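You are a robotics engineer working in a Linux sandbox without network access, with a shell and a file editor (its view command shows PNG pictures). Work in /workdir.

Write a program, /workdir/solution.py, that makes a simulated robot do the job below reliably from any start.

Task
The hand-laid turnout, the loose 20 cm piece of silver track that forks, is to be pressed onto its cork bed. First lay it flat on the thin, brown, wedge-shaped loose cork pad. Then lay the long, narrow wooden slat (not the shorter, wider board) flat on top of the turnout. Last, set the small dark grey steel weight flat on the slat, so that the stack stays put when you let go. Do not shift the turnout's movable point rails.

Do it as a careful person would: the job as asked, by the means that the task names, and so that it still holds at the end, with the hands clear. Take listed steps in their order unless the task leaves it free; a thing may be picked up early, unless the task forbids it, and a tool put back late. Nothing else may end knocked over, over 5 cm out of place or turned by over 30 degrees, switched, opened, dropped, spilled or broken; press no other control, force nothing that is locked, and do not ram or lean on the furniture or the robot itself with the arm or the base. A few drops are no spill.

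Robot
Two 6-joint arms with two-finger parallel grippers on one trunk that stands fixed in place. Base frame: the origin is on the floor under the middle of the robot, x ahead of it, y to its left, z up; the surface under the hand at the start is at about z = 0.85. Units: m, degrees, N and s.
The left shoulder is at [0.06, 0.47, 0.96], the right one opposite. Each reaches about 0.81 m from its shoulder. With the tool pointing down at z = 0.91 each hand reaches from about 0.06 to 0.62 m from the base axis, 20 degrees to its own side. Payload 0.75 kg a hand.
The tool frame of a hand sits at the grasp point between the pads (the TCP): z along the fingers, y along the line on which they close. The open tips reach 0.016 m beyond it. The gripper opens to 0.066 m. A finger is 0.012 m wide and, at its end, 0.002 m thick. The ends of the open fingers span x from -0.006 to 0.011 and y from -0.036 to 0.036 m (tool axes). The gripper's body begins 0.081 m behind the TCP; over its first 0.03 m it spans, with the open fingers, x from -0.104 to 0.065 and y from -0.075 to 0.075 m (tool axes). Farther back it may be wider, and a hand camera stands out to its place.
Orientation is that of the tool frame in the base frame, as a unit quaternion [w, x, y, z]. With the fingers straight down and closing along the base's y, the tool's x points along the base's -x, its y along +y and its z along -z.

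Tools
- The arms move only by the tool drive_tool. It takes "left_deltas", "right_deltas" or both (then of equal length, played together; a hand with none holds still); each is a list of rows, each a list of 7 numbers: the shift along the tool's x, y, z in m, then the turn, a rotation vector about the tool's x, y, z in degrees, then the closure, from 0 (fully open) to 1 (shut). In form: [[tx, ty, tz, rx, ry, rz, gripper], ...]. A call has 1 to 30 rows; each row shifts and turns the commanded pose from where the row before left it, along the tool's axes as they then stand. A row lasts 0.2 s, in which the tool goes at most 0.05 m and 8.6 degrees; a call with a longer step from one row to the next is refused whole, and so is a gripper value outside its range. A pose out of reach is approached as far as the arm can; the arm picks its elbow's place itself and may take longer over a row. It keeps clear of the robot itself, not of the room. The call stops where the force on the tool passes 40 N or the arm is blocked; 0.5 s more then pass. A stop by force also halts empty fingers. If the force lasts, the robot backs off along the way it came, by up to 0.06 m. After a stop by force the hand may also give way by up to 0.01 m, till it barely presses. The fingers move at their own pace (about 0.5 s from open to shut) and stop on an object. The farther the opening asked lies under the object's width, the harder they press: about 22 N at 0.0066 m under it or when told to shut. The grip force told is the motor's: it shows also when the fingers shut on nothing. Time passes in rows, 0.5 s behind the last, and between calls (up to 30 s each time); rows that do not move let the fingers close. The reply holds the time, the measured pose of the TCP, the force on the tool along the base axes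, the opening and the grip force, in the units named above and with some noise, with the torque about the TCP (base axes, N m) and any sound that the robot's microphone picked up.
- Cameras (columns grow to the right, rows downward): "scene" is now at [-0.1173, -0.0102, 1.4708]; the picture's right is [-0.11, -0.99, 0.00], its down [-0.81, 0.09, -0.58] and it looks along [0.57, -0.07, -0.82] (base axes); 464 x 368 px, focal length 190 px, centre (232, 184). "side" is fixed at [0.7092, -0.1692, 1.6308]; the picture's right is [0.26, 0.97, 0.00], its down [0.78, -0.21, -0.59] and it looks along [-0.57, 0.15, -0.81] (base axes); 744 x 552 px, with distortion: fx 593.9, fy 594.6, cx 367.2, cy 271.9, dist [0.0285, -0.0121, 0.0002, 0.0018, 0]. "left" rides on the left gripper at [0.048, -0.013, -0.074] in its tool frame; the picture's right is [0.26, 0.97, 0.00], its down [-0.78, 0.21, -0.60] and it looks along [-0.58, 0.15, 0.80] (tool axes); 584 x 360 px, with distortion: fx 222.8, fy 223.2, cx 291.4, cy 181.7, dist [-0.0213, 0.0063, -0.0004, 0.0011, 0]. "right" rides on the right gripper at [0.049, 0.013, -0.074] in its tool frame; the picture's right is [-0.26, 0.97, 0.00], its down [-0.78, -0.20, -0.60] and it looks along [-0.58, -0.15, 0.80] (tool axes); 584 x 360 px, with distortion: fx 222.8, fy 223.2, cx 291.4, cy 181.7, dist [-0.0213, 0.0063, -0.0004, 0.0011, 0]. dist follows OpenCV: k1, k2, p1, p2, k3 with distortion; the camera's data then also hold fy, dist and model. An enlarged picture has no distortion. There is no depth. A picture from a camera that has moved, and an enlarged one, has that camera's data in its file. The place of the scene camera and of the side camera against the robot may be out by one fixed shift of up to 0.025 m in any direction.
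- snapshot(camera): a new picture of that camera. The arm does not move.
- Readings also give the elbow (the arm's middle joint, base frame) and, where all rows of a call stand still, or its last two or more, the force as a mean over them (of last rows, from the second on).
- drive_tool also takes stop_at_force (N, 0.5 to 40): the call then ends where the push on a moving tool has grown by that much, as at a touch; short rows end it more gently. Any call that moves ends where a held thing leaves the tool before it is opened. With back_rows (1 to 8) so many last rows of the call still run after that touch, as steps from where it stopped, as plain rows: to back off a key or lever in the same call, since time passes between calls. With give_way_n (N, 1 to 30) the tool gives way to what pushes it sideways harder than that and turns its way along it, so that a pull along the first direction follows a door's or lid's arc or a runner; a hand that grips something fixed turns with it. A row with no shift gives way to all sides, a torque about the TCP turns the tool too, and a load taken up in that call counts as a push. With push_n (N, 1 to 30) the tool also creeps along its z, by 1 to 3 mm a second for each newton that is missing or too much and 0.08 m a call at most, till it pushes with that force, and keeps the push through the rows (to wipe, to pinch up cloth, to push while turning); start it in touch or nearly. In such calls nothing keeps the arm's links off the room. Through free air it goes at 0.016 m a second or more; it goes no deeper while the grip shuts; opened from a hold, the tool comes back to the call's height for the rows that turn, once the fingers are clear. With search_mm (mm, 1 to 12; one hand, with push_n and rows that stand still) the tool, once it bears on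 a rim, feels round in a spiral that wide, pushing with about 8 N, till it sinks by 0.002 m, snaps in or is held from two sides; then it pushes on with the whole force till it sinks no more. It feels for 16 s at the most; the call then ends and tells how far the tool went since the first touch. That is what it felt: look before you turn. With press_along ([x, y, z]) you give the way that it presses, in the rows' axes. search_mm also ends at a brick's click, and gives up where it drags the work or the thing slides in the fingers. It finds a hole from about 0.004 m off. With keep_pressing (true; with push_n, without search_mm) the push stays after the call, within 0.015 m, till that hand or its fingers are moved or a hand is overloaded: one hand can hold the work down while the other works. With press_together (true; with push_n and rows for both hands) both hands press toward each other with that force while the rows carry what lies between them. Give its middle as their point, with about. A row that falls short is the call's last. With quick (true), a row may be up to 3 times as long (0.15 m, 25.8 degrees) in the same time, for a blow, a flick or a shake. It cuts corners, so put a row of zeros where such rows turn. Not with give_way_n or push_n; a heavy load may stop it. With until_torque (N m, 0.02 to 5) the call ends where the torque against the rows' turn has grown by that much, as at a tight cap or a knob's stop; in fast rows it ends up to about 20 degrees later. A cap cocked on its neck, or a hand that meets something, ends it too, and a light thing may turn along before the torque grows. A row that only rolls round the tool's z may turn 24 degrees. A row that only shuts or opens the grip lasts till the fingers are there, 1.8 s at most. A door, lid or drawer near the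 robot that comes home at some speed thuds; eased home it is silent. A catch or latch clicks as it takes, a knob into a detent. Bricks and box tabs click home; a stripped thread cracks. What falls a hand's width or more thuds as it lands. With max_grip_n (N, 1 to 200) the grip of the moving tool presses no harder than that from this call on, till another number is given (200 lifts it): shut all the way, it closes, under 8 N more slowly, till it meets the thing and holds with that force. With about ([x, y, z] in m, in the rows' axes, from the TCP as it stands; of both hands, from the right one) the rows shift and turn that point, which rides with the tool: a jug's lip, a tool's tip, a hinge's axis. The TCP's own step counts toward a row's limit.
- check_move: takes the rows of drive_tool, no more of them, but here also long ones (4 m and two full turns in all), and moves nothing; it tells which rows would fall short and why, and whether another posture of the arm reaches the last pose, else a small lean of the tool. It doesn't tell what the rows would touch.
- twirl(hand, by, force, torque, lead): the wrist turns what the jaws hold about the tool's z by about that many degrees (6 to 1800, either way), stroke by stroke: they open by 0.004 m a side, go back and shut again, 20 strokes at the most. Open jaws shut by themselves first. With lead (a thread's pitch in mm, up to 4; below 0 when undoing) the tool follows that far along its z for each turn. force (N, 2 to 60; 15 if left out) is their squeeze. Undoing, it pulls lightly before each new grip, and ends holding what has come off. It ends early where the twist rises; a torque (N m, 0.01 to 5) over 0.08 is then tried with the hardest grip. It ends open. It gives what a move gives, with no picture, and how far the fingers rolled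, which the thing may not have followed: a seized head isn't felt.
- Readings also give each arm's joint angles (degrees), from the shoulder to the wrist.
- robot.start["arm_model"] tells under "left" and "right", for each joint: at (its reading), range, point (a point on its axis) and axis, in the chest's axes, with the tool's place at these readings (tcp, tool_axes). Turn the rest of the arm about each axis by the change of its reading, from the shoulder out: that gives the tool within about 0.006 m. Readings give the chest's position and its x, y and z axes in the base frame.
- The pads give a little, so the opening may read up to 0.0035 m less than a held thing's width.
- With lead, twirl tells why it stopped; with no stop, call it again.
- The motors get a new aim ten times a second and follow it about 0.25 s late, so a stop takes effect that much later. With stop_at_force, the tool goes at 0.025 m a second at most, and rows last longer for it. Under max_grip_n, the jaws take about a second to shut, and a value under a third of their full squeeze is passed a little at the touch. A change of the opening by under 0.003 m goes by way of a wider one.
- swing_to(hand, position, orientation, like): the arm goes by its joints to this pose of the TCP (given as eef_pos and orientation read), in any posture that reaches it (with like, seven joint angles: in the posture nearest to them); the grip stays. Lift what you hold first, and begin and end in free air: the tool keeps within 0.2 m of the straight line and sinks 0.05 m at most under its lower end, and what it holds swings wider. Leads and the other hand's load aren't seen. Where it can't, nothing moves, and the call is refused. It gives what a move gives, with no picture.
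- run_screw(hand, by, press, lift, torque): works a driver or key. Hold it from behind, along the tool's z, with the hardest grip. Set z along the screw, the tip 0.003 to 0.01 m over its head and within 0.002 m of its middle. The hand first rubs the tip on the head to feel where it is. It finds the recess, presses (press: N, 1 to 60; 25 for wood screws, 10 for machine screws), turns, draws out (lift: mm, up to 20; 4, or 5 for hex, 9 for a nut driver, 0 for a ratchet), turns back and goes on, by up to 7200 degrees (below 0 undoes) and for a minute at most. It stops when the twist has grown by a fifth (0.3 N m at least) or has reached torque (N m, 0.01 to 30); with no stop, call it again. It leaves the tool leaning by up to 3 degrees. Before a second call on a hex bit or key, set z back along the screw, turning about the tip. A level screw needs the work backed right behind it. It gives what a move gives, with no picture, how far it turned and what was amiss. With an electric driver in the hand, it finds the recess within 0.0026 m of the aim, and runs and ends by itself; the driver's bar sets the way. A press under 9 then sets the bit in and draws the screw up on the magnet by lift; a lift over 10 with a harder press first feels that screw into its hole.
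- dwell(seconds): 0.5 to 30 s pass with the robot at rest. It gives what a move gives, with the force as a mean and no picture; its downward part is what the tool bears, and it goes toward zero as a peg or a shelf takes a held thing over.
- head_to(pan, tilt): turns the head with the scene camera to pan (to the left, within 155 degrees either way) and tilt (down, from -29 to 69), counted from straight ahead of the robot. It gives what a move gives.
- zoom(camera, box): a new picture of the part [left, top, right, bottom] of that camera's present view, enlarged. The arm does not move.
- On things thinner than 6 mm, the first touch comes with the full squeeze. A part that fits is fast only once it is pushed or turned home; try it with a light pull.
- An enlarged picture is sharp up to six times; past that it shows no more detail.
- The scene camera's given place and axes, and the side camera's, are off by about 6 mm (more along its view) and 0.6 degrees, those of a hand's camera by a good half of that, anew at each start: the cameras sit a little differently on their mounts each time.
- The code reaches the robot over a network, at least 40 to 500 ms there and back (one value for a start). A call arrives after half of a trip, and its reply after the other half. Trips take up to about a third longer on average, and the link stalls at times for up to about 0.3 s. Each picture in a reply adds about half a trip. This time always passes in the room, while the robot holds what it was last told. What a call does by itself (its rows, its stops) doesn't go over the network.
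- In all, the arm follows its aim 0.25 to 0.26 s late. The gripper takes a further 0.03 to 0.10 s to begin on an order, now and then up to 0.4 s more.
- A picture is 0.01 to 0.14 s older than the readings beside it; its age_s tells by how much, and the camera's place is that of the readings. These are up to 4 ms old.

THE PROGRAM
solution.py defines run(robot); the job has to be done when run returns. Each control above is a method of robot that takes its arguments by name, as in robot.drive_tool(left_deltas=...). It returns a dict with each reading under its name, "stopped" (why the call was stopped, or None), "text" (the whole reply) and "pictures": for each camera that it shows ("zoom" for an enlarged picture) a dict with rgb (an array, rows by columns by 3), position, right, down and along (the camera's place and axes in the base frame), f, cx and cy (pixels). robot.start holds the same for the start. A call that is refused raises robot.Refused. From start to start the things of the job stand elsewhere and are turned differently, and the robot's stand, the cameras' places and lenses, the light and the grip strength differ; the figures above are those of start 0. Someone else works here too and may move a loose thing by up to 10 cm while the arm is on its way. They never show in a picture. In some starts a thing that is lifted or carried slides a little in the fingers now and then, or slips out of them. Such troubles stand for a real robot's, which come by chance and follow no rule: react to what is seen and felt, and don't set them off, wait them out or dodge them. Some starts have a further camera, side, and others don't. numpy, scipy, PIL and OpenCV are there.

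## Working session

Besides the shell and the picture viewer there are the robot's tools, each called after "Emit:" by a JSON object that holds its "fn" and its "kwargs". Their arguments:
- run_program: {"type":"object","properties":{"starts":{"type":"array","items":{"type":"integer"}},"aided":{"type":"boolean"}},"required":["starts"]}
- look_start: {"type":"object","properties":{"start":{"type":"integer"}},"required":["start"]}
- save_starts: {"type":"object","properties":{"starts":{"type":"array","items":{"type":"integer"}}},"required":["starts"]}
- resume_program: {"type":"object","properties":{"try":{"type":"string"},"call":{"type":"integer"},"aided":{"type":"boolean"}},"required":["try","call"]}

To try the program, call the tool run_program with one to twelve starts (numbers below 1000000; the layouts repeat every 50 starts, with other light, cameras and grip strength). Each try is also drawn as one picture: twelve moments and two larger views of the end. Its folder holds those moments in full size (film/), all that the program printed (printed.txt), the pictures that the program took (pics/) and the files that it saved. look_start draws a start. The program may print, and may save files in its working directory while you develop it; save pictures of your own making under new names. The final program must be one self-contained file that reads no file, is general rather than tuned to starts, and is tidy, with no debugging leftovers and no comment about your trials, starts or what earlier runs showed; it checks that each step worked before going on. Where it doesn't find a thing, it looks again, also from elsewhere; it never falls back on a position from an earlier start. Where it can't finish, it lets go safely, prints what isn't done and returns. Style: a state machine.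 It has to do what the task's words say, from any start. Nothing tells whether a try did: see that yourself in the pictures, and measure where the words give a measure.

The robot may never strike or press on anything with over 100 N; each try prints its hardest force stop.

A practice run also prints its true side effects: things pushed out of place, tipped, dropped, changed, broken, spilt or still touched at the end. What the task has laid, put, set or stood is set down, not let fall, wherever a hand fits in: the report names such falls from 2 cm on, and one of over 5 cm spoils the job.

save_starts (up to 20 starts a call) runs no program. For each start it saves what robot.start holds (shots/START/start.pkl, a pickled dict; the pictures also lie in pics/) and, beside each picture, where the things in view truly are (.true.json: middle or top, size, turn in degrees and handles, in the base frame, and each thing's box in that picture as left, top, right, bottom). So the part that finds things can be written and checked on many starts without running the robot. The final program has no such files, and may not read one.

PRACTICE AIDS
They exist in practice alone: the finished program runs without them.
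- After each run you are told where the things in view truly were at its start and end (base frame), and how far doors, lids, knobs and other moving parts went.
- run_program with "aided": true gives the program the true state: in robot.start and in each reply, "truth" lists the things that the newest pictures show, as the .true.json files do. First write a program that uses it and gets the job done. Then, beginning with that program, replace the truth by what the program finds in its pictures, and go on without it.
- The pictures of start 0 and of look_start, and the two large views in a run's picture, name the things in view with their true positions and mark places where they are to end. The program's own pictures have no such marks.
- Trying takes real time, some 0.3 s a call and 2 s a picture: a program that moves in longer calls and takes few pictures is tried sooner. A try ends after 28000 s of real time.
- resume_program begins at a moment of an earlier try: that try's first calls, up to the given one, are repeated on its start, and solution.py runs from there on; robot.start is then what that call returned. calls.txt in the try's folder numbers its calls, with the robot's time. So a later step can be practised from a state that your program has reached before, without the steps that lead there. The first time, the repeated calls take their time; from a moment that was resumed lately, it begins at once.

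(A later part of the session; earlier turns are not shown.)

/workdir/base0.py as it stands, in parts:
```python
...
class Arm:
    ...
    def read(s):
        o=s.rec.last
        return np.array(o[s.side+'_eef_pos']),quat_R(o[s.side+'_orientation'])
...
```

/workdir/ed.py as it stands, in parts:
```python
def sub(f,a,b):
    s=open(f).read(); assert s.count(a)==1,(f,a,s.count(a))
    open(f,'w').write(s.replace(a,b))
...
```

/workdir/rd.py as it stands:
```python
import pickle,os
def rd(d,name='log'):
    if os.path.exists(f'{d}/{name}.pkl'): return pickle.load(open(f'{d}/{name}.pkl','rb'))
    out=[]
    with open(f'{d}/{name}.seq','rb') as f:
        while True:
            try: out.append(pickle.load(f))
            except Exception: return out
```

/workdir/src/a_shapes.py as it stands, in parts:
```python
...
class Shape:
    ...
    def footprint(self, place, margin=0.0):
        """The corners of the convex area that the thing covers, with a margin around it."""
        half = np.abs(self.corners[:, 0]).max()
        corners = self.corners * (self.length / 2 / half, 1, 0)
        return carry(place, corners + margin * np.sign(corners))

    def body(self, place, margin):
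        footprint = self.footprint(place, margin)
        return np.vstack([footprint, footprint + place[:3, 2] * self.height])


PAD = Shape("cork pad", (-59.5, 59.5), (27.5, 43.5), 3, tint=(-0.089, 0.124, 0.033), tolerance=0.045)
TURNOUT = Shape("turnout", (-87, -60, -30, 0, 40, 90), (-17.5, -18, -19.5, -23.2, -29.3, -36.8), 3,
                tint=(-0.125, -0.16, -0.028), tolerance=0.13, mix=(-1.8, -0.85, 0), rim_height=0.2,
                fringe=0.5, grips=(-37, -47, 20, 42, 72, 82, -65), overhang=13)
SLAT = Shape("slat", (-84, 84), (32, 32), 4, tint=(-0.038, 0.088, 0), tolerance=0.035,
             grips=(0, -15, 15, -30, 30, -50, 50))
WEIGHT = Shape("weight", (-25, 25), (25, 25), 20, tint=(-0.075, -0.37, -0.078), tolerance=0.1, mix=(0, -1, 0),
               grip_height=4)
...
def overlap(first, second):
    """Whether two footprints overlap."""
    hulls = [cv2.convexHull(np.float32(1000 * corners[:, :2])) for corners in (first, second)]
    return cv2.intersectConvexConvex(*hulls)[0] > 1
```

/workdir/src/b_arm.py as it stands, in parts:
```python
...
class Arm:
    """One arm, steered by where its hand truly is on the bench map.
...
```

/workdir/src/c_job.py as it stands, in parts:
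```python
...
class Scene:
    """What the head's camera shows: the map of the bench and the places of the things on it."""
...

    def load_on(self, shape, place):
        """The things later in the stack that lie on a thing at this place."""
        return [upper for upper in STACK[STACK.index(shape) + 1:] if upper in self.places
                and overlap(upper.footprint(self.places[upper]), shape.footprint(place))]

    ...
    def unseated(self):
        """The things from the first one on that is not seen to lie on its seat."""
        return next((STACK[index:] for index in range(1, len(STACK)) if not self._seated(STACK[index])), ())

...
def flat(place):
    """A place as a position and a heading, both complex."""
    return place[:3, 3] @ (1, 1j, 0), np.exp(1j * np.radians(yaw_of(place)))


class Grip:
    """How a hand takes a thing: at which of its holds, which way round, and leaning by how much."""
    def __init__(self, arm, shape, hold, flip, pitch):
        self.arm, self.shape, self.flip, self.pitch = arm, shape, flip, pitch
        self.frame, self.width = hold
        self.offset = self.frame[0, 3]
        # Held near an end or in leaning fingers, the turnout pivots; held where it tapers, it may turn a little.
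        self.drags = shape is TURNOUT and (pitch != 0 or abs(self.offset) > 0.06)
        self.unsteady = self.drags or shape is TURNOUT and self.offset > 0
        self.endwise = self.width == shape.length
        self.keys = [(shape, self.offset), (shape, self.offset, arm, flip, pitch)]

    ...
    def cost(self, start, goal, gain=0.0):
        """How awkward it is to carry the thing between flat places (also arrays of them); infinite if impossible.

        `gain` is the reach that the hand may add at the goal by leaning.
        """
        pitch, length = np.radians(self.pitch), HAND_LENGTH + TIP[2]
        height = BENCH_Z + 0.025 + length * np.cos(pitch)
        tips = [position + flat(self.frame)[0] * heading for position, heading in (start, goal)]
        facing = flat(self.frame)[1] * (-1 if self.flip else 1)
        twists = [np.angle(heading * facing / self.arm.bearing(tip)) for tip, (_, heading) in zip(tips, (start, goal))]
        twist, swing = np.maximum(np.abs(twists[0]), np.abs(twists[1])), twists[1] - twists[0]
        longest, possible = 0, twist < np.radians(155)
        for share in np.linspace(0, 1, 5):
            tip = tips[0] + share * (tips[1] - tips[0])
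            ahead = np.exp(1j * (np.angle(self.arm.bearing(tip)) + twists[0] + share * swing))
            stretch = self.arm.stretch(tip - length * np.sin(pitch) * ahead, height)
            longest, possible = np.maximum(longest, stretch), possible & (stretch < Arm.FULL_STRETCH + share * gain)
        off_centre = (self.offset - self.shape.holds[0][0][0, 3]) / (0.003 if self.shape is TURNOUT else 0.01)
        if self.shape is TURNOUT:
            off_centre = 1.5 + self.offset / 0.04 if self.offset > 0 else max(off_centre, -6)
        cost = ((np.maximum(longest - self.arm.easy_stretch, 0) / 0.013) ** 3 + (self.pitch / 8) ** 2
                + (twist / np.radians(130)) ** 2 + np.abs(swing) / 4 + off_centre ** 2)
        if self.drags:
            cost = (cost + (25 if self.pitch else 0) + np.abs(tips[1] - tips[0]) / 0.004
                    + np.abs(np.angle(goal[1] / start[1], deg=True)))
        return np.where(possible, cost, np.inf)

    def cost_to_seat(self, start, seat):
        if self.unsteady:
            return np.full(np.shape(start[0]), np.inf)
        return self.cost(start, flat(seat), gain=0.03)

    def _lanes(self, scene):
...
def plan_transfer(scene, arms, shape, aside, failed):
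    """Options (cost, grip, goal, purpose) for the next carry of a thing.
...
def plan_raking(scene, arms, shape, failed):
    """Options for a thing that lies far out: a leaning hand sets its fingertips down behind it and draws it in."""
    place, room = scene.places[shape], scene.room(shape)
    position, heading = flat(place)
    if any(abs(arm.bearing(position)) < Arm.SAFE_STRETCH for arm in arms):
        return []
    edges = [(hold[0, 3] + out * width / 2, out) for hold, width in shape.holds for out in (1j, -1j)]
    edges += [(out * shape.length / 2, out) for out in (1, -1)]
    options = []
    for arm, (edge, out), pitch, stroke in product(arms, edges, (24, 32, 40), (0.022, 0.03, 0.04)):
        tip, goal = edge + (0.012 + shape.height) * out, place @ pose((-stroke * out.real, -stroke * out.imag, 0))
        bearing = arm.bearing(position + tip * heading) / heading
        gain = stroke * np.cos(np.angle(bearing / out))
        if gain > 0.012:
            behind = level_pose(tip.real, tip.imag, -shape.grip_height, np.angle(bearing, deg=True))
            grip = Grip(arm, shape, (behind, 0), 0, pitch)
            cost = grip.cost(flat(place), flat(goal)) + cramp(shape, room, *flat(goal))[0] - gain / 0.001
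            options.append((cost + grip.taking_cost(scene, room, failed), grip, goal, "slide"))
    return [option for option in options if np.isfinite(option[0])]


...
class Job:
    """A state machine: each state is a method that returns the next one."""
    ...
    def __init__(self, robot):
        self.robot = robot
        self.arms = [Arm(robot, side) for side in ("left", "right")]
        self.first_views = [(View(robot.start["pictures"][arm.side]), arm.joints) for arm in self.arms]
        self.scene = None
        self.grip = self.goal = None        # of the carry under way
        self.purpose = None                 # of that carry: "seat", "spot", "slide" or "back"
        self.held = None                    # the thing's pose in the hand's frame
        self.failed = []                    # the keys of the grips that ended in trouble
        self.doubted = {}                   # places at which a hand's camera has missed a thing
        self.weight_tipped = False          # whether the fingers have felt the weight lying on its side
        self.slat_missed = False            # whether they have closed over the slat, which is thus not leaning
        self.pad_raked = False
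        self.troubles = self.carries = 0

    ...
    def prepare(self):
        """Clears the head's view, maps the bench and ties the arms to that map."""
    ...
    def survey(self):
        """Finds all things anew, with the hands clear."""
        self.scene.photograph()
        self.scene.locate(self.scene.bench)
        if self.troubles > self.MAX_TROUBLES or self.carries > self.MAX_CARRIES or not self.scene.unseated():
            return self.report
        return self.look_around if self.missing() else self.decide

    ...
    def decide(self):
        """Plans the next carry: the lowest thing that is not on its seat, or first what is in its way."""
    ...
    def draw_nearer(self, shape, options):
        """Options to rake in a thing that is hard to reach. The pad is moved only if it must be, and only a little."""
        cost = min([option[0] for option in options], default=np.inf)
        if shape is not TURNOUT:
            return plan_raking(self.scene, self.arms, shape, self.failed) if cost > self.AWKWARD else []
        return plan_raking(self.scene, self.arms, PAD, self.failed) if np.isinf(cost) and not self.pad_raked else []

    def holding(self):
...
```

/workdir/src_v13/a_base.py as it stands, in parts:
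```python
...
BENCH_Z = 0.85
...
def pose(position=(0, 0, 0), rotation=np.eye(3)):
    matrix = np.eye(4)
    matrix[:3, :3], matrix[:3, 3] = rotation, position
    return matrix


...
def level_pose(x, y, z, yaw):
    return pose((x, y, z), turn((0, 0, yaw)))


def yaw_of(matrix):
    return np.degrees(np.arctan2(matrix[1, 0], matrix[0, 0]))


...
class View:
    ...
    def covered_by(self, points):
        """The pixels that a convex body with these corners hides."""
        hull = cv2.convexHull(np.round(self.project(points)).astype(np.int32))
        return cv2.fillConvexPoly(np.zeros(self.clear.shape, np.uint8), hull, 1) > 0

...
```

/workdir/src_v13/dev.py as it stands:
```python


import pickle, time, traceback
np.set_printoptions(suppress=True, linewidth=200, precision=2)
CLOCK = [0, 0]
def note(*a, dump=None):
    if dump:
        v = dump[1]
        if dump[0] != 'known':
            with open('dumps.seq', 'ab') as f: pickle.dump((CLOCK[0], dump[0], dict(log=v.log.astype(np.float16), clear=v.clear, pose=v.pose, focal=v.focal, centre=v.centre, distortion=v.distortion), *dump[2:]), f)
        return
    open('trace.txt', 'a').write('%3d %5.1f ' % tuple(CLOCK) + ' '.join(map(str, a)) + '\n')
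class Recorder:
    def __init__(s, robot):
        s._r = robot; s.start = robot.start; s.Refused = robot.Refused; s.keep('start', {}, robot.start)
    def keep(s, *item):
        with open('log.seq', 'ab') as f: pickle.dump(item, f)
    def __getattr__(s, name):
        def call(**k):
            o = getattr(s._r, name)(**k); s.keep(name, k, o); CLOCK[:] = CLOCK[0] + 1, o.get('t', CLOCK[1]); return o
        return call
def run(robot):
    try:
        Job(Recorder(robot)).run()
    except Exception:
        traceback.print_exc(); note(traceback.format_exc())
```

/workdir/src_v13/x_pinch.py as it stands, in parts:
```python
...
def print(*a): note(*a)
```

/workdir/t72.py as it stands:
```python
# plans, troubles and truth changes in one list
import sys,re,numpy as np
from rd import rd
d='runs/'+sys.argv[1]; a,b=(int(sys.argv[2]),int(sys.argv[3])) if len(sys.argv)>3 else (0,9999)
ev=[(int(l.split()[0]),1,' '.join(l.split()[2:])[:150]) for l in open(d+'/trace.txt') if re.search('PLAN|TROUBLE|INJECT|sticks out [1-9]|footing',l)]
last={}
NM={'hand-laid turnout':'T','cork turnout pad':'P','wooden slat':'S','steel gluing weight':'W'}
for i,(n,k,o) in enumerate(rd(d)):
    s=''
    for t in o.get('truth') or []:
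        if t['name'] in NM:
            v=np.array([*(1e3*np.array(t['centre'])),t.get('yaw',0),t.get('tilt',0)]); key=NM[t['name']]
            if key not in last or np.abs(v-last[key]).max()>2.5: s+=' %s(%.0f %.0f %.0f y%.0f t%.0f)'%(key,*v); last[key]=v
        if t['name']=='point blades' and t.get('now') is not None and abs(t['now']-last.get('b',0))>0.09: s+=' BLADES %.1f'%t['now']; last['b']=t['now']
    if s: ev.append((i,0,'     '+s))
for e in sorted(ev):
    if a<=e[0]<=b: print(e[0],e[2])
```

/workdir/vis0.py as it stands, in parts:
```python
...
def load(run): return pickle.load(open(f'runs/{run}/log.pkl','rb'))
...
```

```bash
cd /workdir; cat > t84.py <<'E'
import sys,pickle,collections,time
exec(''.join(open(f'/workdir/src/'+f).read() for f in ('a_base.py','a_shapes.py','b_arm.py','c_job.py')))
def note(*a,dump=None): pass
def base(f):
    with open(f,'rb') as h: L=[pickle.load(h) for _ in range(9)]
    class Fake:
        class Refused(Exception): pass
        def __init__(s): s.start=L[0][2]; s.i=0
        def __getattr__(s,name):
            def call(**k):
                s.i+=1; return L[s.i][2]
            return call
    j=Job(Fake()); j.prepare(); j.survey(); b=j.scene.bench
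    for s,p in j.scene.places.items(): b.wood|=b.covered_by(s.body(p,0.012))&b.clear
    return j,dict(j.scene.places)
B=[base(f'runs/{r}/log.seq') for r in ('043_start46','043_start47','044_start30')]
Scene._track_sticks_out=lambda s:False
def one(seed):
    rng=np.random.default_rng(seed); u=rng.uniform; job,P0=B[seed%3]; sc=job.scene; tx,ty=P0[TURNOUT][:2,3]
    while True:
        P={TURNOUT:P0[TURNOUT],PAD:level_pose(tx+u(-.09,.115),ty+u(-.23,-.065),BENCH_Z,u(0,360)),SLAT:level_pose(tx+u(-.02,.19),ty+u(.03,.3),BENCH_Z,u(0,360)),WEIGHT:level_pose(tx+u(-.11,.15),ty+u(.04,.22),BENCH_Z,u(0,360))}
        if u()<0.5:
            s=[TURNOUT,SLAT,WEIGHT][rng.integers(3)]; d=u(.05,.1)*np.exp(1j*u(0,6.3)); P[s]=pose((d.real,d.imag,0))@P[s]@level_pose(0,0,0,u(-15,15))
        if any(overlap(a.footprint(P[a],0.015),b.footprint(P[b])) for a in P for b in P if a is not b): continue
        if all(tx-0.115<f[0]<tx+0.215 for s in P for f in s.footprint(P[s])): break
    sc.places=dict(P); sc.earlier={}; job.failed=[]; job.carries=0; job.pad_raked=False; log=[]; res='ok'
    while sc.unseated():
        if job.carries>12: res='loop'; break
        try: job.decide()
        except Trouble as t: res=str(t); break
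        g=job.grip; log.append('%s%s/%s/p%d/%d'%(g.shape.name[0],g.arm.side[0],job.purpose,g.pitch,g.offset*1e3)); sc.places[g.shape]=job.goal
    return seed,res,log,' '.join('%s(%.0f %.0f %.0f)'%(s.name[0],*(p[:2,3]*1e3),yaw_of(p)) for s,p in P.items())
if __name__=='__main__':
    from multiprocessing import Pool
    cv2.setNumThreads(0)
    seeds=eval(sys.argv[1]); C=collections.Counter()
    for seed,res,log,txt in map(one,seeds):
        C[res]+=1; C['raked']+=any('slide' in l for l in log)
        if res!='ok' or len(log)>7 or any(l[0]=='c' for l in log): print(seed,res,txt,log,flush=True)
    print(C)
E
export OMP_NUM_THREADS=1 OPENBLAS_NUM_THREADS=1; (timeout 560 python3 t84.py "range(0,150)" > /tmp/a.txt 2>&1 & timeout 560 python3 t84.py "range(150,300)" > /tmp/b.txt 2>&1; wait); cat /tmp/a.txt /tmp/b.txt
```

```text
47 no hand can bring the turnout to its place t(415 46 -3) c(473 -64 -109) s(511 154 153) w(540 265 -54) []
71 ok t(415 46 -3) c(485 -28 -178) s(489 245 -173) w(459 111 -82) ['cr/slide/p24/0', 'cr/slide/p24/0', 'tl/spot/p0/-37', 'tr/seat/p0/-37', 'sl/spot/p0/0', 'sr/seat/p8/0', 'wl/spot/p0/0', 'wr/seat/p8/0']
85 no hand can bring the slat to its place t(403 -50 -4) c(492 -170 -55) s(563 -7 -78) w(478 70 -51) ['tr/seat/p0/-37']
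86 ok t(415 46 -3) c(526 -84 -174) s(511 210 130) w(347 113 110) ['cr/slide/p24/0', 'cr/slide/p24/0', 'tl/spot/p0/-37', 'tr/seat/p0/-37', 'sl/spot/p0/0', 'sr/seat/p8/0', 'wl/spot/p0/0', 'wr/seat/p8/0']
91 no hand can bring the weight to its place t(403 -50 -4) c(353 -142 -41) s(483 128 75) w(564 -2 -23) ['tr/seat/p0/-37', 'sl/spot/p0/0', 'sr/seat/p8/0', 'wl/slide/p40/0']
134 ok t(415 46 -3) c(480 -47 164) s(415 336 -35) w(535 332 76) ['cr/slide/p24/0', 'tl/spot/p0/-37', 'tr/seat/p0/-37', 'sl/spot/p0/0', 'sr/seat/p8/0', 'wl/spot/p0/0', 'wr/seat/p8/0']
145 no hand can bring the weight to its place t(403 -50 -4) c(352 -208 -96) s(434 130 -81) w(573 -19 -53) ['tr/seat/p0/-37', 'sl/spot/p0/0', 'sr/seat/p8/0']
147 ok t(404 -9 -4) c(516 -110 -132) s(499 230 102) w(376 158 129) ['cr/slide/p32/-74', 'tr/seat/p0/-37', 'sl/spot/p0/0', 'sr/seat/p8/0', 'wl/spot/p0/0', 'wr/seat/p0/0']
Counter({'ok': 146, 'raked': 16, 'no hand can bring the weight to its place': 2, 'no hand can bring the turnout to its place': 1, 'no hand can bring the slat to its place': 1})
208 no hand can bring the slat to its place t(403 -50 -4) c(489 -172 150) s(546 121 51) w(347 29 -170) ['tr/seat/p0/-37']
211 no hand can bring the slat to its place t(403 -50 -4) c(452 -254 -171) s(524 98 48) w(492 162 -3) ['tr/seat/p0/-37']
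260 no hand can bring the turnout to its place t(415 46 -3) c(509 -104 -153) s(399 198 3) w(380 111 149) []
269 no hand can bring the turnout to its place t(415 46 -3) c(529 -78 -115) s(509 166 -167) w(434 223 31) ['cr/slide/p24/0', 'cr/slide/p24/0']
296 ok t(415 46 -3) c(526 -97 -75) s(401 235 -23) w(490 255 155) ['cr/slide/p24/0', 'tl/spot/p0/-37', 'tr/seat/p0/-37', 'sl/spot/p0/0', 'sr/seat/p8/0', 'wl/spot/p0/0', 'wr/seat/p8/0']
Counter({'ok': 146, 'raked': 14, 'no hand can bring the slat to its place': 2, 'no hand can bring the turnout to its place': 2})
```

```bash
cd /workdir; cat > e6.py <<'E'
from ed import *
sub(C,'(24, 32, 40), (0.022, 0.03, 0.04))','(24, 32, 40), (0.014, 0.026, 0.04))')
sub(C,'if gain > 0.012:','if gain > 0.01:')
sub(C,'< Arm.SAFE_STRETCH for arm in arms','< Arm.EASY_STRETCH for arm in arms')
sub(C,'''        """Options to rake in a thing that is hard to reach. The pad is moved only if it must be, and only a little."""
        cost = min([option[0] for option in options], default=np.inf)
        if shape is not TURNOUT:
            return plan_raking(self.scene, self.arms, shape, self.failed) if cost > self.AWKWARD else []
        return plan_raking(self.scene, self.arms, PAD, self.failed) if np.isinf(cost) and not self.pad_raked else []
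''','''        """Options to rake in what is hard to reach. The pad, or a weight in the way, is moved only if it must be."""
        scene, cost = self.scene, min([option[0] for option in options], default=np.inf)
        if shape is TURNOUT:
            return plan_raking(scene, self.arms, PAD, self.failed) if np.isinf(cost) and not self.pad_raked else []
        rakes = plan_raking(scene, self.arms, shape, self.failed) if cost > self.AWKWARD else []
        if np.isinf(cost) and not rakes and scene.load_on(shape, scene.places[shape], margin=0.04):
            return plan_transfer(scene, self.arms, WEIGHT, True, self.failed)
        return rakes
''')
sub(C,'''    def load_on(self, shape, place):
        """The things later in the stack that lie on a thing at this place."""''','''    def load_on(self, shape, place, margin=0.0):
        """The things later in the stack that lie on a thing at this place, or within a margin of it."""''')
sub(C,'''upper.footprint(self.places[upper]), shape.footprint(place))]''','''upper.footprint(self.places[upper]), shape.footprint(place, margin))]''')
sub(C,'''        if self.unsteady:
            return np.full(np.shape(start[0]), np.inf)
        return self.cost(start, flat(seat), gain=0.03)
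''','''        if self.drags:
            return np.full(np.shape(start[0]), np.inf)
        return self.cost(start, flat(seat), gain=0.03) + 90 * self.unsteady
''')
sub(C,'''self.unsteady = self.drags or shape is TURNOUT and self.offset > 0''','''self.unsteady = shape is TURNOUT and self.offset > 0''')
sub(C,'''        self.pad_raked = False
''','''        self.pad_raked = False              # a second stroke would take the pad out of its place
''')
E
python3 e6.py; grep -n unsteady src/c_job.py; sed -i 's/sc.places\[g.shape\]=job.goal/sc.places[g.shape]=job.goal; job.pad_raked|=g.shape is PAD/; s/if res!=.ok. or len(log)>7/if len(seeds)<20 or res!="ok" or len(log)>7/' t84.py; python3 t84.py "[47,71,85,86,91,134,145,147,208,211,260,269,296]"
cat > src/x_taper.py <<'E'

# experiment (development only): the turnout is seated from its tapered holds, then the job ends
import zlib
_cts = Grip.cost_to_seat
PICK = []
def cost_to_seat(self, start, seat):
    if self.shape is TURNOUT and abs(self.offset - PICK[0]) > 0.003: return np.full(np.shape(start[0]), np.inf)
    return _cts(self, start, seat) - 90
Grip.cost_to_seat = cost_to_seat
_decide = Job.decide
def decide(self):
    if not PICK: PICK.append((0.02, 0.042)[zlib.crc32(np.asarray(self.robot.start['pictures']['left']['rgb']).tobytes()[:3000]) % 2])
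    if TURNOUT not in self.scene.unseated() or self.carries > 4: return None
    return _decide(self)
Job.decide = decide
E
cd src; cat a_base.py a_shapes.py b_arm.py c_job.py dev.py x_taper.py > ../solution.py; cd ..; python3 -m py_compile solution.py
```

```text
180:        self.unsteady = shape is TURNOUT and self.offset > 0
225:        return self.cost(start, flat(seat), gain=0.03) + 90 * self.unsteady
47 ok t(415 46 -3) c(473 -64 -109) s(511 154 153) w(540 265 -54) ['tl/spot/p0/-37', 'tr/seat/p0/42', 'sl/spot/p0/0', 'sr/seat/p8/-15', 'wl/spot/p0/0', 'wr/seat/p8/0']
71 ok t(415 46 -3) c(485 -28 -178) s(489 245 -173) w(459 111 -82) ['tl/spot/p0/-37', 'tr/seat/p0/42', 'sl/spot/p0/0', 'sr/seat/p24/0', 'wl/spot/p0/0', 'wr/seat/p24/0']
85 ok t(403 -50 -4) c(492 -170 -55) s(563 -7 -78) w(478 70 -51) ['tr/seat/p0/-37', 'sr/slide/p40/15', 'sl/spot/p24/-50', 'sr/seat/p0/0', 'wl/spot/p8/0', 'wr/seat/p0/0']
86 ok t(415 46 -3) c(526 -84 -174) s(511 210 130) w(347 113 110) ['tl/spot/p0/-37', 'tr/seat/p0/42', 'sl/spot/p0/0', 'sr/seat/p16/-15', 'wl/spot/p0/0', 'wr/seat/p16/0']
91 no hand can bring the weight to its place t(403 -50 -4) c(353 -142 -41) s(483 128 75) w(564 -2 -23) ['tr/seat/p0/-37', 'sl/spot/p0/0', 'sr/seat/p8/0', 'wl/slide/p40/0']
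134 ok t(415 46 -3) c(480 -47 164) s(415 336 -35) w(535 332 76) ['tl/spot/p0/-37', 'tr/seat/p0/42', 'sl/spot/p0/0', 'sr/seat/p24/0', 'wl/spot/p0/0', 'wr/seat/p24/0']
145 no hand can bring the weight to its place t(403 -50 -4) c(352 -208 -96) s(434 130 -81) w(573 -19 -53) ['tr/seat/p0/-37', 'sl/spot/p0/0', 'sr/seat/p8/0']
147 ok t(404 -9 -4) c(516 -110 -132) s(499 230 102) w(376 158 129) ['tl/spot/p0/-37', 'tr/seat/p0/42', 'sl/spot/p0/0', 'sr/seat/p8/-15', 'wl/spot/p0/0', 'wr/seat/p8/0']
208 ok t(403 -50 -4) c(489 -172 150) s(546 121 51) w(347 29 -170) ['tr/seat/p0/-37', 'sl/slide/p24/0', 'sl/spot/p24/50', 'sr/seat/p0/0', 'wr/seat/p16/0']
211 ok t(403 -50 -4) c(452 -254 -171) s(524 98 48) w(492 162 -3) ['tr/seat/p0/-37', 'sl/slide/p24/0', 'sl/spot/p8/0', 'sr/seat/p0/0', 'wl/spot/p0/0', 'wr/seat/p0/0']
260 ok t(415 46 -3) c(509 -104 -153) s(399 198 3) w(380 111 149) ['tl/spot/p0/-37', 'tr/seat/p0/42', 'sl/spot/p0/0', 'sr/seat/p8/0', 'wl/spot/p0/0', 'wr/seat/p8/0']
269 ok t(415 46 -3) c(529 -78 -115) s(509 166 -167) w(434 223 31) ['tl/spot/p0/-37', 'tr/seat/p0/42', 'sl/spot/p0/0', 'sr/seat/p16/-15', 'wl/spot/p0/0', 'wr/seat/p16/0']
296 ok t(415 46 -3) c(526 -97 -75) s(401 235 -23) w(490 255 155) ['tl/spot/p0/-37', 'tr/seat/p0/42', 'sl/spot/p0/0', 'sr/seat/p24/15', 'wl/spot/p0/0', 'wr/seat/p24/0']
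Counter({'ok': 11, 'raked': 4, 'no hand can bring the weight to its place': 2})
```

Emit:
{"fn": "run_program", "kwargs": {"starts": [10,46,1,30,44,21], "aided": true}}

```text
start 10: the program ran to its end; ended at 160 s after 120 calls; force stops 0; side effects: none; picture: runs/045_start10/film.png
truly, at the start (base frame, m): hand-laid turnout middle [0.359, 0.04, 0.851], turned -90.0 degrees; cork turnout pad middle [0.455, -0.035, 0.851], turned -16.0 degrees; wooden slat middle [0.435, 0.172, 0.852], turned 4.0 degrees; steel gluing weight middle [0.36, 0.259, 0.86], turned 65.0 degrees; throw bar middle [0.273, 0.051, 0.851], slid to 0.0 (shut 0.0, open 0.002); point blades middle [0.326, 0.048, 0.852], turned to 0.0 degrees (shut 0.0, open 1.0); sanding block middle [0.535, 0.375, 0.865], turned -86.0 degrees; track cleaning block middle [0.615, 0.38, 0.859], turned -82.0 degrees; glue spreader middle [0.61, 0.18, 0.852], turned -90.0 degrees; spool of solder middle [0.598, 0.48, 0.866], turned -90.0 degrees; basswood tie board middle [0.522, -0.28, 0.851], turned -90.0 degrees; pencil middle [0.515, 0.6, 0.854], turned -87.0 degrees; scrap of sandpaper middle [0.62, 0.126, 0.852]; dried glue flake middle [0.626, -0.016, 0.85], turned -90.0 degrees; needle file middle [0.629, 0.011, 0.851], turned -55.0 degrees; art brush middle [0.39, -0.435, 0.855], turned -2.0 degrees
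truly, at the end (base frame, m): hand-laid turnout middle [0.321, 0.016, 0.851], turned -27.0 degrees; cork turnout pad middle [0.455, -0.035, 0.851], turned -16.0 degrees; wooden slat middle [0.435, 0.175, 0.852], turned 2.0 degrees; steel gluing weight middle [0.36, 0.259, 0.86], turned 65.0 degrees; tie stain jar lid middle [0.39, -0.51, 0.895], turned -90.0 degrees; art brush middle [0.39, -0.435, 0.855], turned -2.0 degrees; tie stain jar middle [0.39, -0.51, 0.874], turned -90.0 degrees; teaspoon middle [0.29, -0.55, 0.857], turned -85.0 degrees; sanding block middle [0.535, 0.375, 0.865], turned -86.0 degrees; paper cup middle [0.39, -0.64, 0.906], turned -90.0 degrees; tumbler middle [0.49, -0.55, 0.896], turned -90.0 degrees; basswood tie board middle [0.522, -0.28, 0.851], turned -90.0 degrees; throw bar middle [0.271, -0.055, 0.851], slid to 0.0008 (shut 0.0, open 0.002); pencil middle [0.515, 0.6, 0.854], turned -87.0 degrees; sponge middle [0.59, -0.48, 0.866]; track cleaning block middle [0.615, 0.38, 0.859], turned -82.0 degrees
truly, parts that move: throw bar slides from 0 (shut) to 2 (open) mm: 0 at the start, 0 to 0.8 on the way, 0.8 at the end; point blades turns from 0 (shut) to 1 (open) degrees: 0 at the start, 0 to 0.5 on the way, 0.5 at the end; nippers handle turns from 0 (shut) to 56 (open) degrees: -0 at the start, -0 to -0 on the way, -0 at the end
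approach: the turnout is not where it was
grasp: the turnout is not properly between the fingers

start 46: the program ran to its end; ended at 204 s after 123 calls; force stops 0; side effects: none; picture: runs/045_start46/film.png
truly, at the start (base frame, m): hand-laid turnout middle [0.409, -0.01, 0.851], turned -90.0 degrees; cork turnout pad middle [0.488, -0.095, 0.851], turned 151.0 degrees; wooden slat middle [0.589, 0.053, 0.852], turned 86.0 degrees; steel gluing weight middle [0.447, 0.111, 0.86], turned 25.0 degrees; throw bar middle [0.323, 0.002, 0.851], slid to 0.0 (shut 0.0, open 0.002); point blades middle [0.376, -0.002, 0.852], turned to 0.0 degrees (shut 0.0, open 1.0); sanding block middle [0.585, 0.325, 0.865], turned -86.0 degrees; tie stub middle [0.635, 0.124, 0.851], turned -40.0 degrees; basswood tie board middle [0.572, -0.33, 0.851], turned -90.0 degrees; glue spreader middle [0.66, 0.13, 0.852], turned -90.0 degrees; scrap of sandpaper middle [0.67, 0.076, 0.852]; needle file middle [0.679, -0.038, 0.851], turned -55.0 degrees; track cleaning block middle [0.665, 0.33, 0.859], turned -82.0 degrees; art brush middle [0.44, -0.485, 0.855], turned -2.0 degrees
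truly, at the end (base frame, m): hand-laid turnout middle [0.327, -0.062, 0.851], turned -179.0 degrees; cork turnout pad middle [0.488, -0.095, 0.851], turned 151.0 degrees; wooden slat middle [0.589, 0.053, 0.852], turned 86.0 degrees; steel gluing weight middle [0.447, 0.111, 0.86], turned 25.0 degrees; tie stain jar lid middle [0.44, -0.56, 0.895], turned -90.0 degrees; art brush middle [0.44, -0.485, 0.855], turned -2.0 degrees; tie stain jar middle [0.44, -0.56, 0.874], turned -90.0 degrees; teaspoon middle [0.34, -0.6, 0.857], turned -85.0 degrees; basswood tie board middle [0.572, -0.33, 0.851], turned -90.0 degrees; sanding block middle [0.585, 0.325, 0.865], turned -86.0 degrees; paper cup middle [0.44, -0.69, 0.906], turned -90.0 degrees; tumbler middle [0.54, -0.6, 0.896], turned -90.0 degrees; point blades middle [0.335, -0.029, 0.852], turned to 0.0 degrees (shut 0.0, open 1.0); pencil middle [0.565, 0.55, 0.854], turned -87.0 degrees; throw bar middle [0.337, 0.024, 0.851], slid to 0.0 (shut 0.0, open 0.002)
truly, parts that move: throw bar slides from 0 (shut) to 2 (open) mm: 0 at the start, 0 to 0 on the way, 0 at the end; point blades turns from 0 (shut) to 1 (open) degrees: 0 at the start, 0 to 0 on the way, 0 at the end
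approach: the turnout is not where it was
grasp: the turnout is not properly between the fingers
grasp: the turnout is not properly between the fingers
grasp: the turnout is not properly between the fingers

start 1: the program ran to its end; ended at 183 s after 114 calls; force stops 0; side effects: none; picture: runs/045_start1/film.png
truly, at the start (base frame, m): hand-laid turnout middle [0.359, -0.01, 0.851], turned -90.0 degrees; cork turnout pad middle [0.454, -0.094, 0.851], turned 156.0 degrees; wooden slat middle [0.422, 0.186, 0.852], turned -27.0 degrees; steel gluing weight middle [0.441, 0.077, 0.86], turned 9.0 degrees; throw bar middle [0.273, 0.001, 0.851], slid to 0.0 (shut 0.0, open 0.002); point blades middle [0.326, -0.002, 0.852], turned to 0.0 degrees (shut 0.0, open 1.0); sanding block middle [0.535, 0.325, 0.865], turned -86.0 degrees; tie stub middle [0.585, 0.124, 0.851], turned -40.0 degrees; glue spreader middle [0.61, 0.13, 0.852], turned -90.0 degrees; track cleaning block middle [0.615, 0.33, 0.859], turned -82.0 degrees; scrap of sandpaper middle [0.62, 0.076, 0.852]; spool of solder middle [0.598, 0.43, 0.866], turned -90.0 degrees; offcut of ties middle [0.565, 0.51, 0.851], turned -75.0 degrees; pencil middle [0.515, 0.55, 0.854], turned -87.0 degrees; nippers handle middle [0.724, 0.17, 0.857], turned to -0.0 degrees (shut 0.0, open 56.0); needle file middle [0.629, -0.039, 0.851], turned -55.0 degrees
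truly, at the end (base frame, m): hand-laid turnout middle [0.278, -0.076, 0.851], turned -179.0 degrees; cork turnout pad middle [0.454, -0.094, 0.851], turned 156.0 degrees; wooden slat middle [0.422, 0.186, 0.852], turned -27.0 degrees; steel gluing weight middle [0.441, 0.077, 0.86], turned 9.0 degrees; tie stain jar lid middle [0.39, -0.56, 0.895], turned -90.0 degrees; art brush middle [0.39, -0.485, 0.855], turned -2.0 degrees; tie stain jar middle [0.39, -0.56, 0.874], turned -90.0 degrees; teaspoon middle [0.29, -0.6, 0.857], turned -85.0 degrees; basswood tie board middle [0.522, -0.33, 0.851], turned -90.0 degrees; sanding block middle [0.535, 0.325, 0.865], turned -86.0 degrees; tumbler middle [0.49, -0.6, 0.896], turned -90.0 degrees; paper cup middle [0.39, -0.69, 0.906], turned -90.0 degrees; pencil middle [0.515, 0.55, 0.854], turned -87.0 degrees; point blades middle [0.286, -0.043, 0.852], turned to 0.7 degrees (shut 0.0, open 1.0); offcut of ties middle [0.565, 0.51, 0.851], turned -75.0 degrees; spool of solder middle [0.598, 0.43, 0.866], turned -90.0 degrees
truly, parts that move: throw bar slides from 0 (shut) to 2 (open) mm: 0 at the start, 0 to 1 on the way, 1 at the end; point blades turns from 0 (shut) to 1 (open) degrees: 0 at the start, 0 to 0.7 on the way, 0.7 at the end; nippers handle turns from 0 (shut) to 56 (open) degrees: -0 at the start, -0 to -0 on the way, -0 at the end
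grasp: the turnout is not properly between the fingers
approach: the turnout is not where it was
grasp: the turnout is not properly between the fingers
grasp: the turnout is not properly between the fingers

start 30: the program ran to its end; ended at 263 s after 144 calls; force stops 0; side effects: none; picture: runs/045_start30/film.png
truly, at the start (base frame, m): hand-laid turnout middle [0.409, 0.04, 0.851], turned -90.0 degrees; cork turnout pad middle [0.464, -0.109, 0.851], turned 96.0 degrees; wooden slat middle [0.532, 0.135, 0.852], turned 22.0 degrees; steel gluing weight middle [0.408, 0.226, 0.86], turned -71.0 degrees; throw bar middle [0.323, 0.052, 0.851], slid to 0.0 (shut 0.0, open 0.002); point blades middle [0.376, 0.048, 0.852], turned to 0.0 degrees (shut 0.0, open 1.0); sanding block middle [0.585, 0.375, 0.865], turned -86.0 degrees; basswood tie board middle [0.572, -0.28, 0.851], turned -90.0 degrees
truly, at the end (base frame, m): hand-laid turnout middle [0.395, -0.242, 0.851], turned 33.0 degrees; cork turnout pad middle [0.464, -0.109, 0.851], turned 96.0 degrees; wooden slat middle [0.532, 0.135, 0.852], turned 22.0 degrees; steel gluing weight middle [0.408, 0.226, 0.86], turned -71.0 degrees; point blades middle [0.406, -0.274, 0.852], turned to 0.0 degrees (shut 0.0, open 1.0); tie stain jar lid middle [0.44, -0.51, 0.895], turned -90.0 degrees; throw bar middle [0.432, -0.32, 0.851], slid to 0.0 (shut 0.0, open 0.002); art brush middle [0.44, -0.435, 0.855], turned -2.0 degrees; tie stain jar middle [0.44, -0.51, 0.874], turned -90.0 degrees; teaspoon middle [0.34, -0.55, 0.857], turned -85.0 degrees; paper cup middle [0.44, -0.64, 0.906], turned -90.0 degrees; tumbler middle [0.54, -0.55, 0.896], turned -90.0 degrees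; sanding block middle [0.585, 0.375, 0.865], turned -86.0 degrees; basswood tie board middle [0.572, -0.28, 0.851], turned -90.0 degrees
truly, parts that move: throw bar slides from 0 (shut) to 2 (open) mm: 0 at the start, 0 to 0.5 on the way, 0 at the end; point blades turns from 0 (shut) to 1 (open) degrees: 0 at the start, 0 to 0.4 on the way, 0 at the end
grasp: the turnout is not properly between the fingers
grasp: right arm: stopped in row 1 (right hand): the held thing left the tool; the commanded pose is now the measured one
grasp: the turnout is not properly between the fingers

start 44: the program ran to its end; ended at 205 s after 151 calls; force stops 0; side effects: none; picture: runs/045_start44/film.png
truly, at the start (base frame, m): hand-laid turnout middle [0.359, -0.06, 0.851], turned -90.0 degrees; cork turnout pad middle [0.465, -0.156, 0.851], turned -127.0 degrees; wooden slat middle [0.427, 0.079, 0.852], turned 85.0 degrees; steel gluing weight middle [0.283, 0.069, 0.86], turned -74.0 degrees; point blades middle [0.326, -0.052, 0.852], turned to 0.0 degrees (shut 0.0, open 1.0); throw bar middle [0.273, -0.049, 0.851], slid to 0.0 (shut 0.0, open 0.002); basswood tie board middle [0.522, -0.38, 0.851], turned -90.0 degrees; dried glue flake middle [0.626, -0.116, 0.85], turned -90.0 degrees; needle file middle [0.629, -0.089, 0.851], turned -55.0 degrees; scrap of sandpaper middle [0.62, 0.026, 0.852]; art brush middle [0.39, -0.535, 0.855], turned -2.0 degrees; sanding block middle [0.535, 0.275, 0.865], turned -86.0 degrees; black plastic chip middle [0.727, -0.098, 0.851], turned -90.0 degrees; glue spreader middle [0.61, 0.08, 0.852], turned -90.0 degrees; yellow foam shim middle [0.721, -0.041, 0.851], turned -90.0 degrees; tie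 stain jar lid middle [0.39, -0.61, 0.895], turned -90.0 degrees
truly, at the end (base frame, m): hand-laid turnout middle [0.488, -0.259, 0.851], turned 137.0 degrees; cork turnout pad middle [0.465, -0.156, 0.851], turned -127.0 degrees; wooden slat middle [0.427, 0.079, 0.852], turned 85.0 degrees; steel gluing weight middle [0.283, 0.069, 0.86], turned -74.0 degrees; art brush middle [0.39, -0.535, 0.855], turned -2.0 degrees; tie stain jar lid middle [0.39, -0.61, 0.895], turned -90.0 degrees; tie stain jar middle [0.39, -0.61, 0.874], turned -90.0 degrees; basswood tie board middle [0.522, -0.38, 0.851], turned -90.0 degrees; point blades middle [0.516, -0.24, 0.852], turned to 0.2 degrees (shut 0.0, open 1.0); sanding block middle [0.535, 0.275, 0.865], turned -86.0 degrees; pencil middle [0.515, 0.5, 0.854], turned -87.0 degrees; teaspoon middle [0.29, -0.65, 0.857], turned -85.0 degrees; offcut of ties middle [0.565, 0.46, 0.851], turned -75.0 degrees; throw bar middle [0.554, -0.204, 0.851], slid to 0.0003 (shut 0.0, open 0.002); tumbler middle [0.49, -0.65, 0.896], turned -90.0 degrees; spool of solder middle [0.598, 0.38, 0.866], turned -90.0 degrees
truly, parts that move: point blades turns from 0 (shut) to 1 (open) degrees: 0 at the start, 0 to 0.2 on the way, 0.2 at the end; throw bar slides from 0 (shut) to 2 (open) mm: 0 at the start, 0 to 0.3 on the way, 0.3 at the end; nippers handle turns from 0 (shut) to 56 (open) degrees: -0 at the start, -0 to -0 on the way, -0 at the end
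grasp: the turnout is not properly between the fingers
grasp: the turnout is not properly between the fingers
grasp: the turnout is not properly between the fingers

start 21: the program ran to its end; ended at 162 s after 115 calls; force stops 0; side effects: none; picture: runs/045_start21/film.png
truly, at the start (base frame, m): hand-laid turnout middle [0.359, 0.04, 0.851], turned -90.0 degrees; cork turnout pad middle [0.314, -0.045, 0.851], turned -148.0 degrees; wooden slat middle [0.489, 0.163, 0.852], turned -149.0 degrees; steel gluing weight middle [0.282, 0.136, 0.86], turned -75.0 degrees; point blades middle [0.326, 0.048, 0.852], turned to 0.0 degrees (shut 0.0, open 1.0); throw bar middle [0.273, 0.052, 0.851], slid to 0.0 (shut 0.0, open 0.002); basswood tie board middle [0.522, -0.28, 0.851], turned -90.0 degrees; dried glue flake middle [0.626, -0.016, 0.85], turned -90.0 degrees; needle file middle [0.629, 0.012, 0.851], turned -55.0 degrees; scrap of sandpaper middle [0.62, 0.126, 0.852]; tie stub middle [0.585, 0.174, 0.851], turned -40.0 degrees; art brush middle [0.39, -0.435, 0.855], turned -2.0 degrees; sanding block middle [0.535, 0.375, 0.865], turned -86.0 degrees; glue spreader middle [0.61, 0.18, 0.852], turned -90.0 degrees; black plastic chip middle [0.727, 0.002, 0.851], turned -90.0 degrees; yellow foam shim middle [0.721, 0.059, 0.851], turned -90.0 degrees
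truly, at the end (base frame, m): hand-laid turnout middle [0.42, -0.159, 0.851], turned -163.0 degrees; cork turnout pad middle [0.314, -0.045, 0.851], turned -148.0 degrees; wooden slat middle [0.489, 0.163, 0.852], turned -149.0 degrees; steel gluing weight middle [0.282, 0.136, 0.86], turned -75.0 degrees; tie stain jar lid middle [0.39, -0.51, 0.895], turned -90.0 degrees; art brush middle [0.39, -0.435, 0.855], turned -2.0 degrees; tie stain jar middle [0.39, -0.51, 0.874], turned -90.0 degrees; teaspoon middle [0.29, -0.55, 0.857], turned -85.0 degrees; paper cup middle [0.39, -0.64, 0.906], turned -90.0 degrees; tumbler middle [0.49, -0.55, 0.896], turned -90.0 degrees; sanding block middle [0.535, 0.375, 0.865], turned -86.0 degrees; basswood tie board middle [0.522, -0.28, 0.851], turned -90.0 degrees; point blades middle [0.419, -0.124, 0.852], turned to 0.7 degrees (shut 0.0, open 1.0); throw bar middle [0.407, -0.073, 0.851], slid to 0.0011 (shut 0.0, open 0.002); sponge middle [0.59, -0.48, 0.866]; pencil middle [0.515, 0.6, 0.854], turned -87.0 degrees
truly, parts that move: point blades turns from 0 (shut) to 1 (open) degrees: 0 at the start, 0 to 0.7 on the way, 0.7 at the end; throw bar slides from 0 (shut) to 2 (open) mm: 0 at the start, 0 to 1.1 on the way, 1.1 at the end; nippers handle turns from 0 (shut) to 56 (open) degrees: -0 at the start, -0 to -0 on the way, -0 at the end
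approach: the turnout is not where it was
grasp: the turnout is not properly between the fingers
grasp: the turnout is not properly between the fingers
grasp: the turnout is not properly between the fingers
```

```bash
cd /workdir; cp final_v13.py solution.py; python3 t73.py 045 all | cut -c1-150; for k in 21 1 44; do echo == $k; grep "PLAN\|pinch\|squeeze\|TROUBLE" runs/045_start$k/trace.txt | cut -c1-80; done; python3 t72.py 045_start21 | grep -v footing| cut -c1-100 | tail -22
```

```text
== 045_start1
   8 T r 0.02 p0 seat c11.4 lv00 !urnout is not properly between the fingers
   31 T r -0.037 p0 spot c22.5 !the turnout is not where it was
   40 T l -0.037 p0 spot c15.0 lv00
   70 T r 0.02 p0 seat c6.2 lv00 !urnout is not properly between the fingers BLADES 0.0..0.7..0.7 @85
   90 T r 0.02 p0 seat c9.2 lv00 !urnout is not properly between the fingers
== 045_start10
   8 T l -0.037 p0 spot c82.1 !the turnout is not where it was
   17 T l -0.037 p0 spot c75.1 lv00
   45 T l -0.037 p0 spot c84.0 lv00
   72 T r 0.02 p0 seat c72.3 lv00 !urnout is not properly between the fingers S moved 3/-2 BLADES 0.0..0.5..0.5 @86
   91 T l -0.037 p0 spot c90.4 lv00
== 045_start21
   8 T l -0.037 p0 spot c15.5 !the turnout is not where it was
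   17 T l -0.037 p0 spot c18.6 lv00
   41 T r 0.02 p0 seat c5.1 lv00 !urnout is not properly between the fingers BLADES 0.0..0.3..0.3 @61
   66 T r 0.02 p0 seat c7.5 lv00 !urnout is not properly between the fingers BLADES 0.3..0.7..0.7 @84
   89 T r 0.02 p0 seat c9.6 lv00 !urnout is not properly between the fingers
== 045_start30
   8 T l -0.037 p0 spot c22.0 lv00
   41 T r 0.02 p0 seat c13.0 lv00 !urnout is not properly between the fingers BLADES 0.0..0.4..0.0 @57
   63 T r 0.02 p0 seat c11.8 lv00 !t arm: stopped in row 1 (right hand): slip
   86 T r 0.02 p0 seat c15.6 lv00 !urnout is not properly between the fingers
   105 T r -0.037 p0 spot c19.7 lv00
== 045_start44
   8 T r 0.042 p0 seat c7.9 lv00 !urnout is not properly between the fingers
   36 T r -0.037 p0 spot c15.9 lv00
   69 T r 0.042 p0 seat c9.5 lv00 !urnout is not properly between the fingers
   96 T r 0.042 p0 seat c12.5 lv00 !urnout is not properly between the fingers BLADES 0.0..0.2..0.2 @113
   118 T r -0.037 p0 spot c14.6 lv00
== 045_start46
   8 T l -0.037 p0 spot c22.9 !the turnout is not where it was
   17 T l -0.037 p0 spot c21.1 lv00 !urnout is not properly between the fingers
   41 T l -0.037 p0 spot c22.9 lv00
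   77 T r 0.042 p0 seat c9.4 lv00 !urnout is not properly between the fingers
   101 T r 0.042 p0 seat c11.7 lv00 !urnout is not properly between the fingers
== 21
  8   4.5 PLAN turnout left offset -0.037 flip 0 pitch 0 spot [ 0.4  -0.01  0.85
 12  19.6 TROUBLE the turnout is not where it was
 17  25.3 PLAN turnout left offset -0.037 flip 0 pitch 0 spot [ 0.4  -0.01  0.85
 27  40.3    pinch 7 19.3 7.2
 28  41.6    squeeze 18.6 23.7
 41  58.2 PLAN turnout right offset 0.02 flip 180 pitch 0 seat [ 0.31 -0.04  0.8
 61  85.0    pinch 7 20.7 0.1
 61  85.0 TROUBLE the turnout is not properly between the fingers
 66  90.5 PLAN turnout right offset 0.02 flip 180 pitch 0 seat [ 0.31 -0.04  0.8
 82 117.4    pinch 7 31.3 4.5
 84 119.3    pinch 7 21.6 2.1
 84 119.3 TROUBLE the turnout is not properly between the fingers
 89 124.4 PLAN turnout right offset 0.02 flip 0 pitch 0 seat [ 0.31 -0.04  0.85]
106 152.8    pinch 7 30.5 4.9
108 154.5    pinch 7 29.9 4.1
110 156.6    pinch 7 21.1 0.5
110 156.6 TROUBLE the turnout is not properly between the fingers
== 1
  8   4.6 PLAN turnout right offset 0.02 flip 0 pitch 0 seat [ 0.45 -0.09  0.85]
 24  41.2    pinch 7 29.3 4.6
 26  43.1    pinch 7 21.7 0.0
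 26  43.1 TROUBLE the turnout is not properly between the fingers
 31  49.0 PLAN turnout right offset -0.037 flip 0 pitch 0 spot [ 0.37 -0.24  0.8
 35  57.0 TROUBLE the turnout is not where it was
 40  63.2 PLAN turnout left offset -0.037 flip 0 pitch 0 spot [0.29 0.04 0.85] -
 54  89.6    pinch 7 18.9 8.1
 55  91.0    squeeze 18.5 29.7
 70 113.3 PLAN turnout right offset 0.02 flip 180 pitch 0 seat [ 0.45 -0.09  0.8
 85 137.3    pinch 7 21.6 0.0
 85 137.3 TROUBLE the turnout is not properly between the fingers
 90 143.0 PLAN turnout right offset 0.02 flip 180 pitch 0 seat [ 0.45 -0.09  0.8
107 173.2    pinch 7 35.7 3.6
109 176.2    pinch 7 21.5 1.7
109 176.2 TROUBLE the turnout is not properly between the fingers
== 44
  8   4.3 PLAN turnout right offset 0.042 flip 180 pitch 0 seat [ 0.46 -0.14  0.
 28  45.5    pinch 7 34.8 5.2
 30  47.6    pinch 7 27.1 0.0
 31  48.5    squeeze 21.7 29.7
 31  48.5 TROUBLE the turnout is not properly between the fingers
 36  54.4 PLAN turnout right offset -0.037 flip 180 pitch 0 spot [ 0.49 -0.25  0
 50  81.4    pinch 7 24.9 4.2
 52  83.4    pinch 7 19.1 5.4
 53  84.4    squeeze 18.2 30.0
 69 104.8 PLAN turnout right offset 0.042 flip 180 pitch 0 seat [ 0.46 -0.14  0.
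 89 133.4    pinch 7 31.7 4.8
 91 135.5    pinch 7 24.6 0.2
 91 135.5 TROUBLE the turnout is not properly between the fingers
 96 140.2 PLAN turnout right offset 0.042 flip 180 pitch 0 seat [ 0.46 -0.14  0.
113 162.0    pinch 7 25.7 1.5
113 162.0 TROUBLE the turnout is not properly between the fingers
118 166.5 PLAN turnout right offset -0.037 flip 180 pitch 0 spot [ 0.49 -0.25  0
136 188.8    pinch 7 19.3 3.9
137 190.1    squeeze 18.5 26.3
0       T(359 40 851 y-90 t90) P(314 -45 851 y-148 t0) S(489 163 852 y-149 t0) W(282 136 860 y-75 t0
8 PLAN turnout left offset -0.037 flip 0 pitch 0 spot [ 0.4 -0.01 0.85] -75 cost 15.5
11       T(421 70 851 y-84 t90)
12 TROUBLE the turnout is not where it was
17 PLAN turnout left offset -0.037 flip 0 pitch 0 spot [ 0.4 -0.01 0.85] -75 cost 18.6
29       T(421 71 873 y-84 t87)
31       T(390 -12 874 y-162 t87)
32       T(389 -12 858 y-162 t86)
34       T(392 -13 858 y-162 t87)
36       T(388 -12 852 y-162 t90)
41 PLAN turnout right offset 0.02 flip 180 pitch 0 seat [ 0.31 -0.04 0.85] -144 cost 5.1
61       T(404 -74 851 y-163 t90) BLADES 0.3
61 TROUBLE the turnout is not properly between the fingers
66 PLAN turnout right offset 0.02 flip 180 pitch 0 seat [ 0.31 -0.04 0.85] -144 cost 7.5
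84       T(412 -113 851 y-162 t90) BLADES 0.7
84 TROUBLE the turnout is not properly between the fingers
89 PLAN turnout right offset 0.02 flip 0 pitch 0 seat [ 0.31 -0.04 0.85] -144 cost 9.6
109       T(420 -156 851 y-163 t90)
110       T(420 -159 851 y-163 t90)
110 TROUBLE the turnout is not properly between the fingers
```

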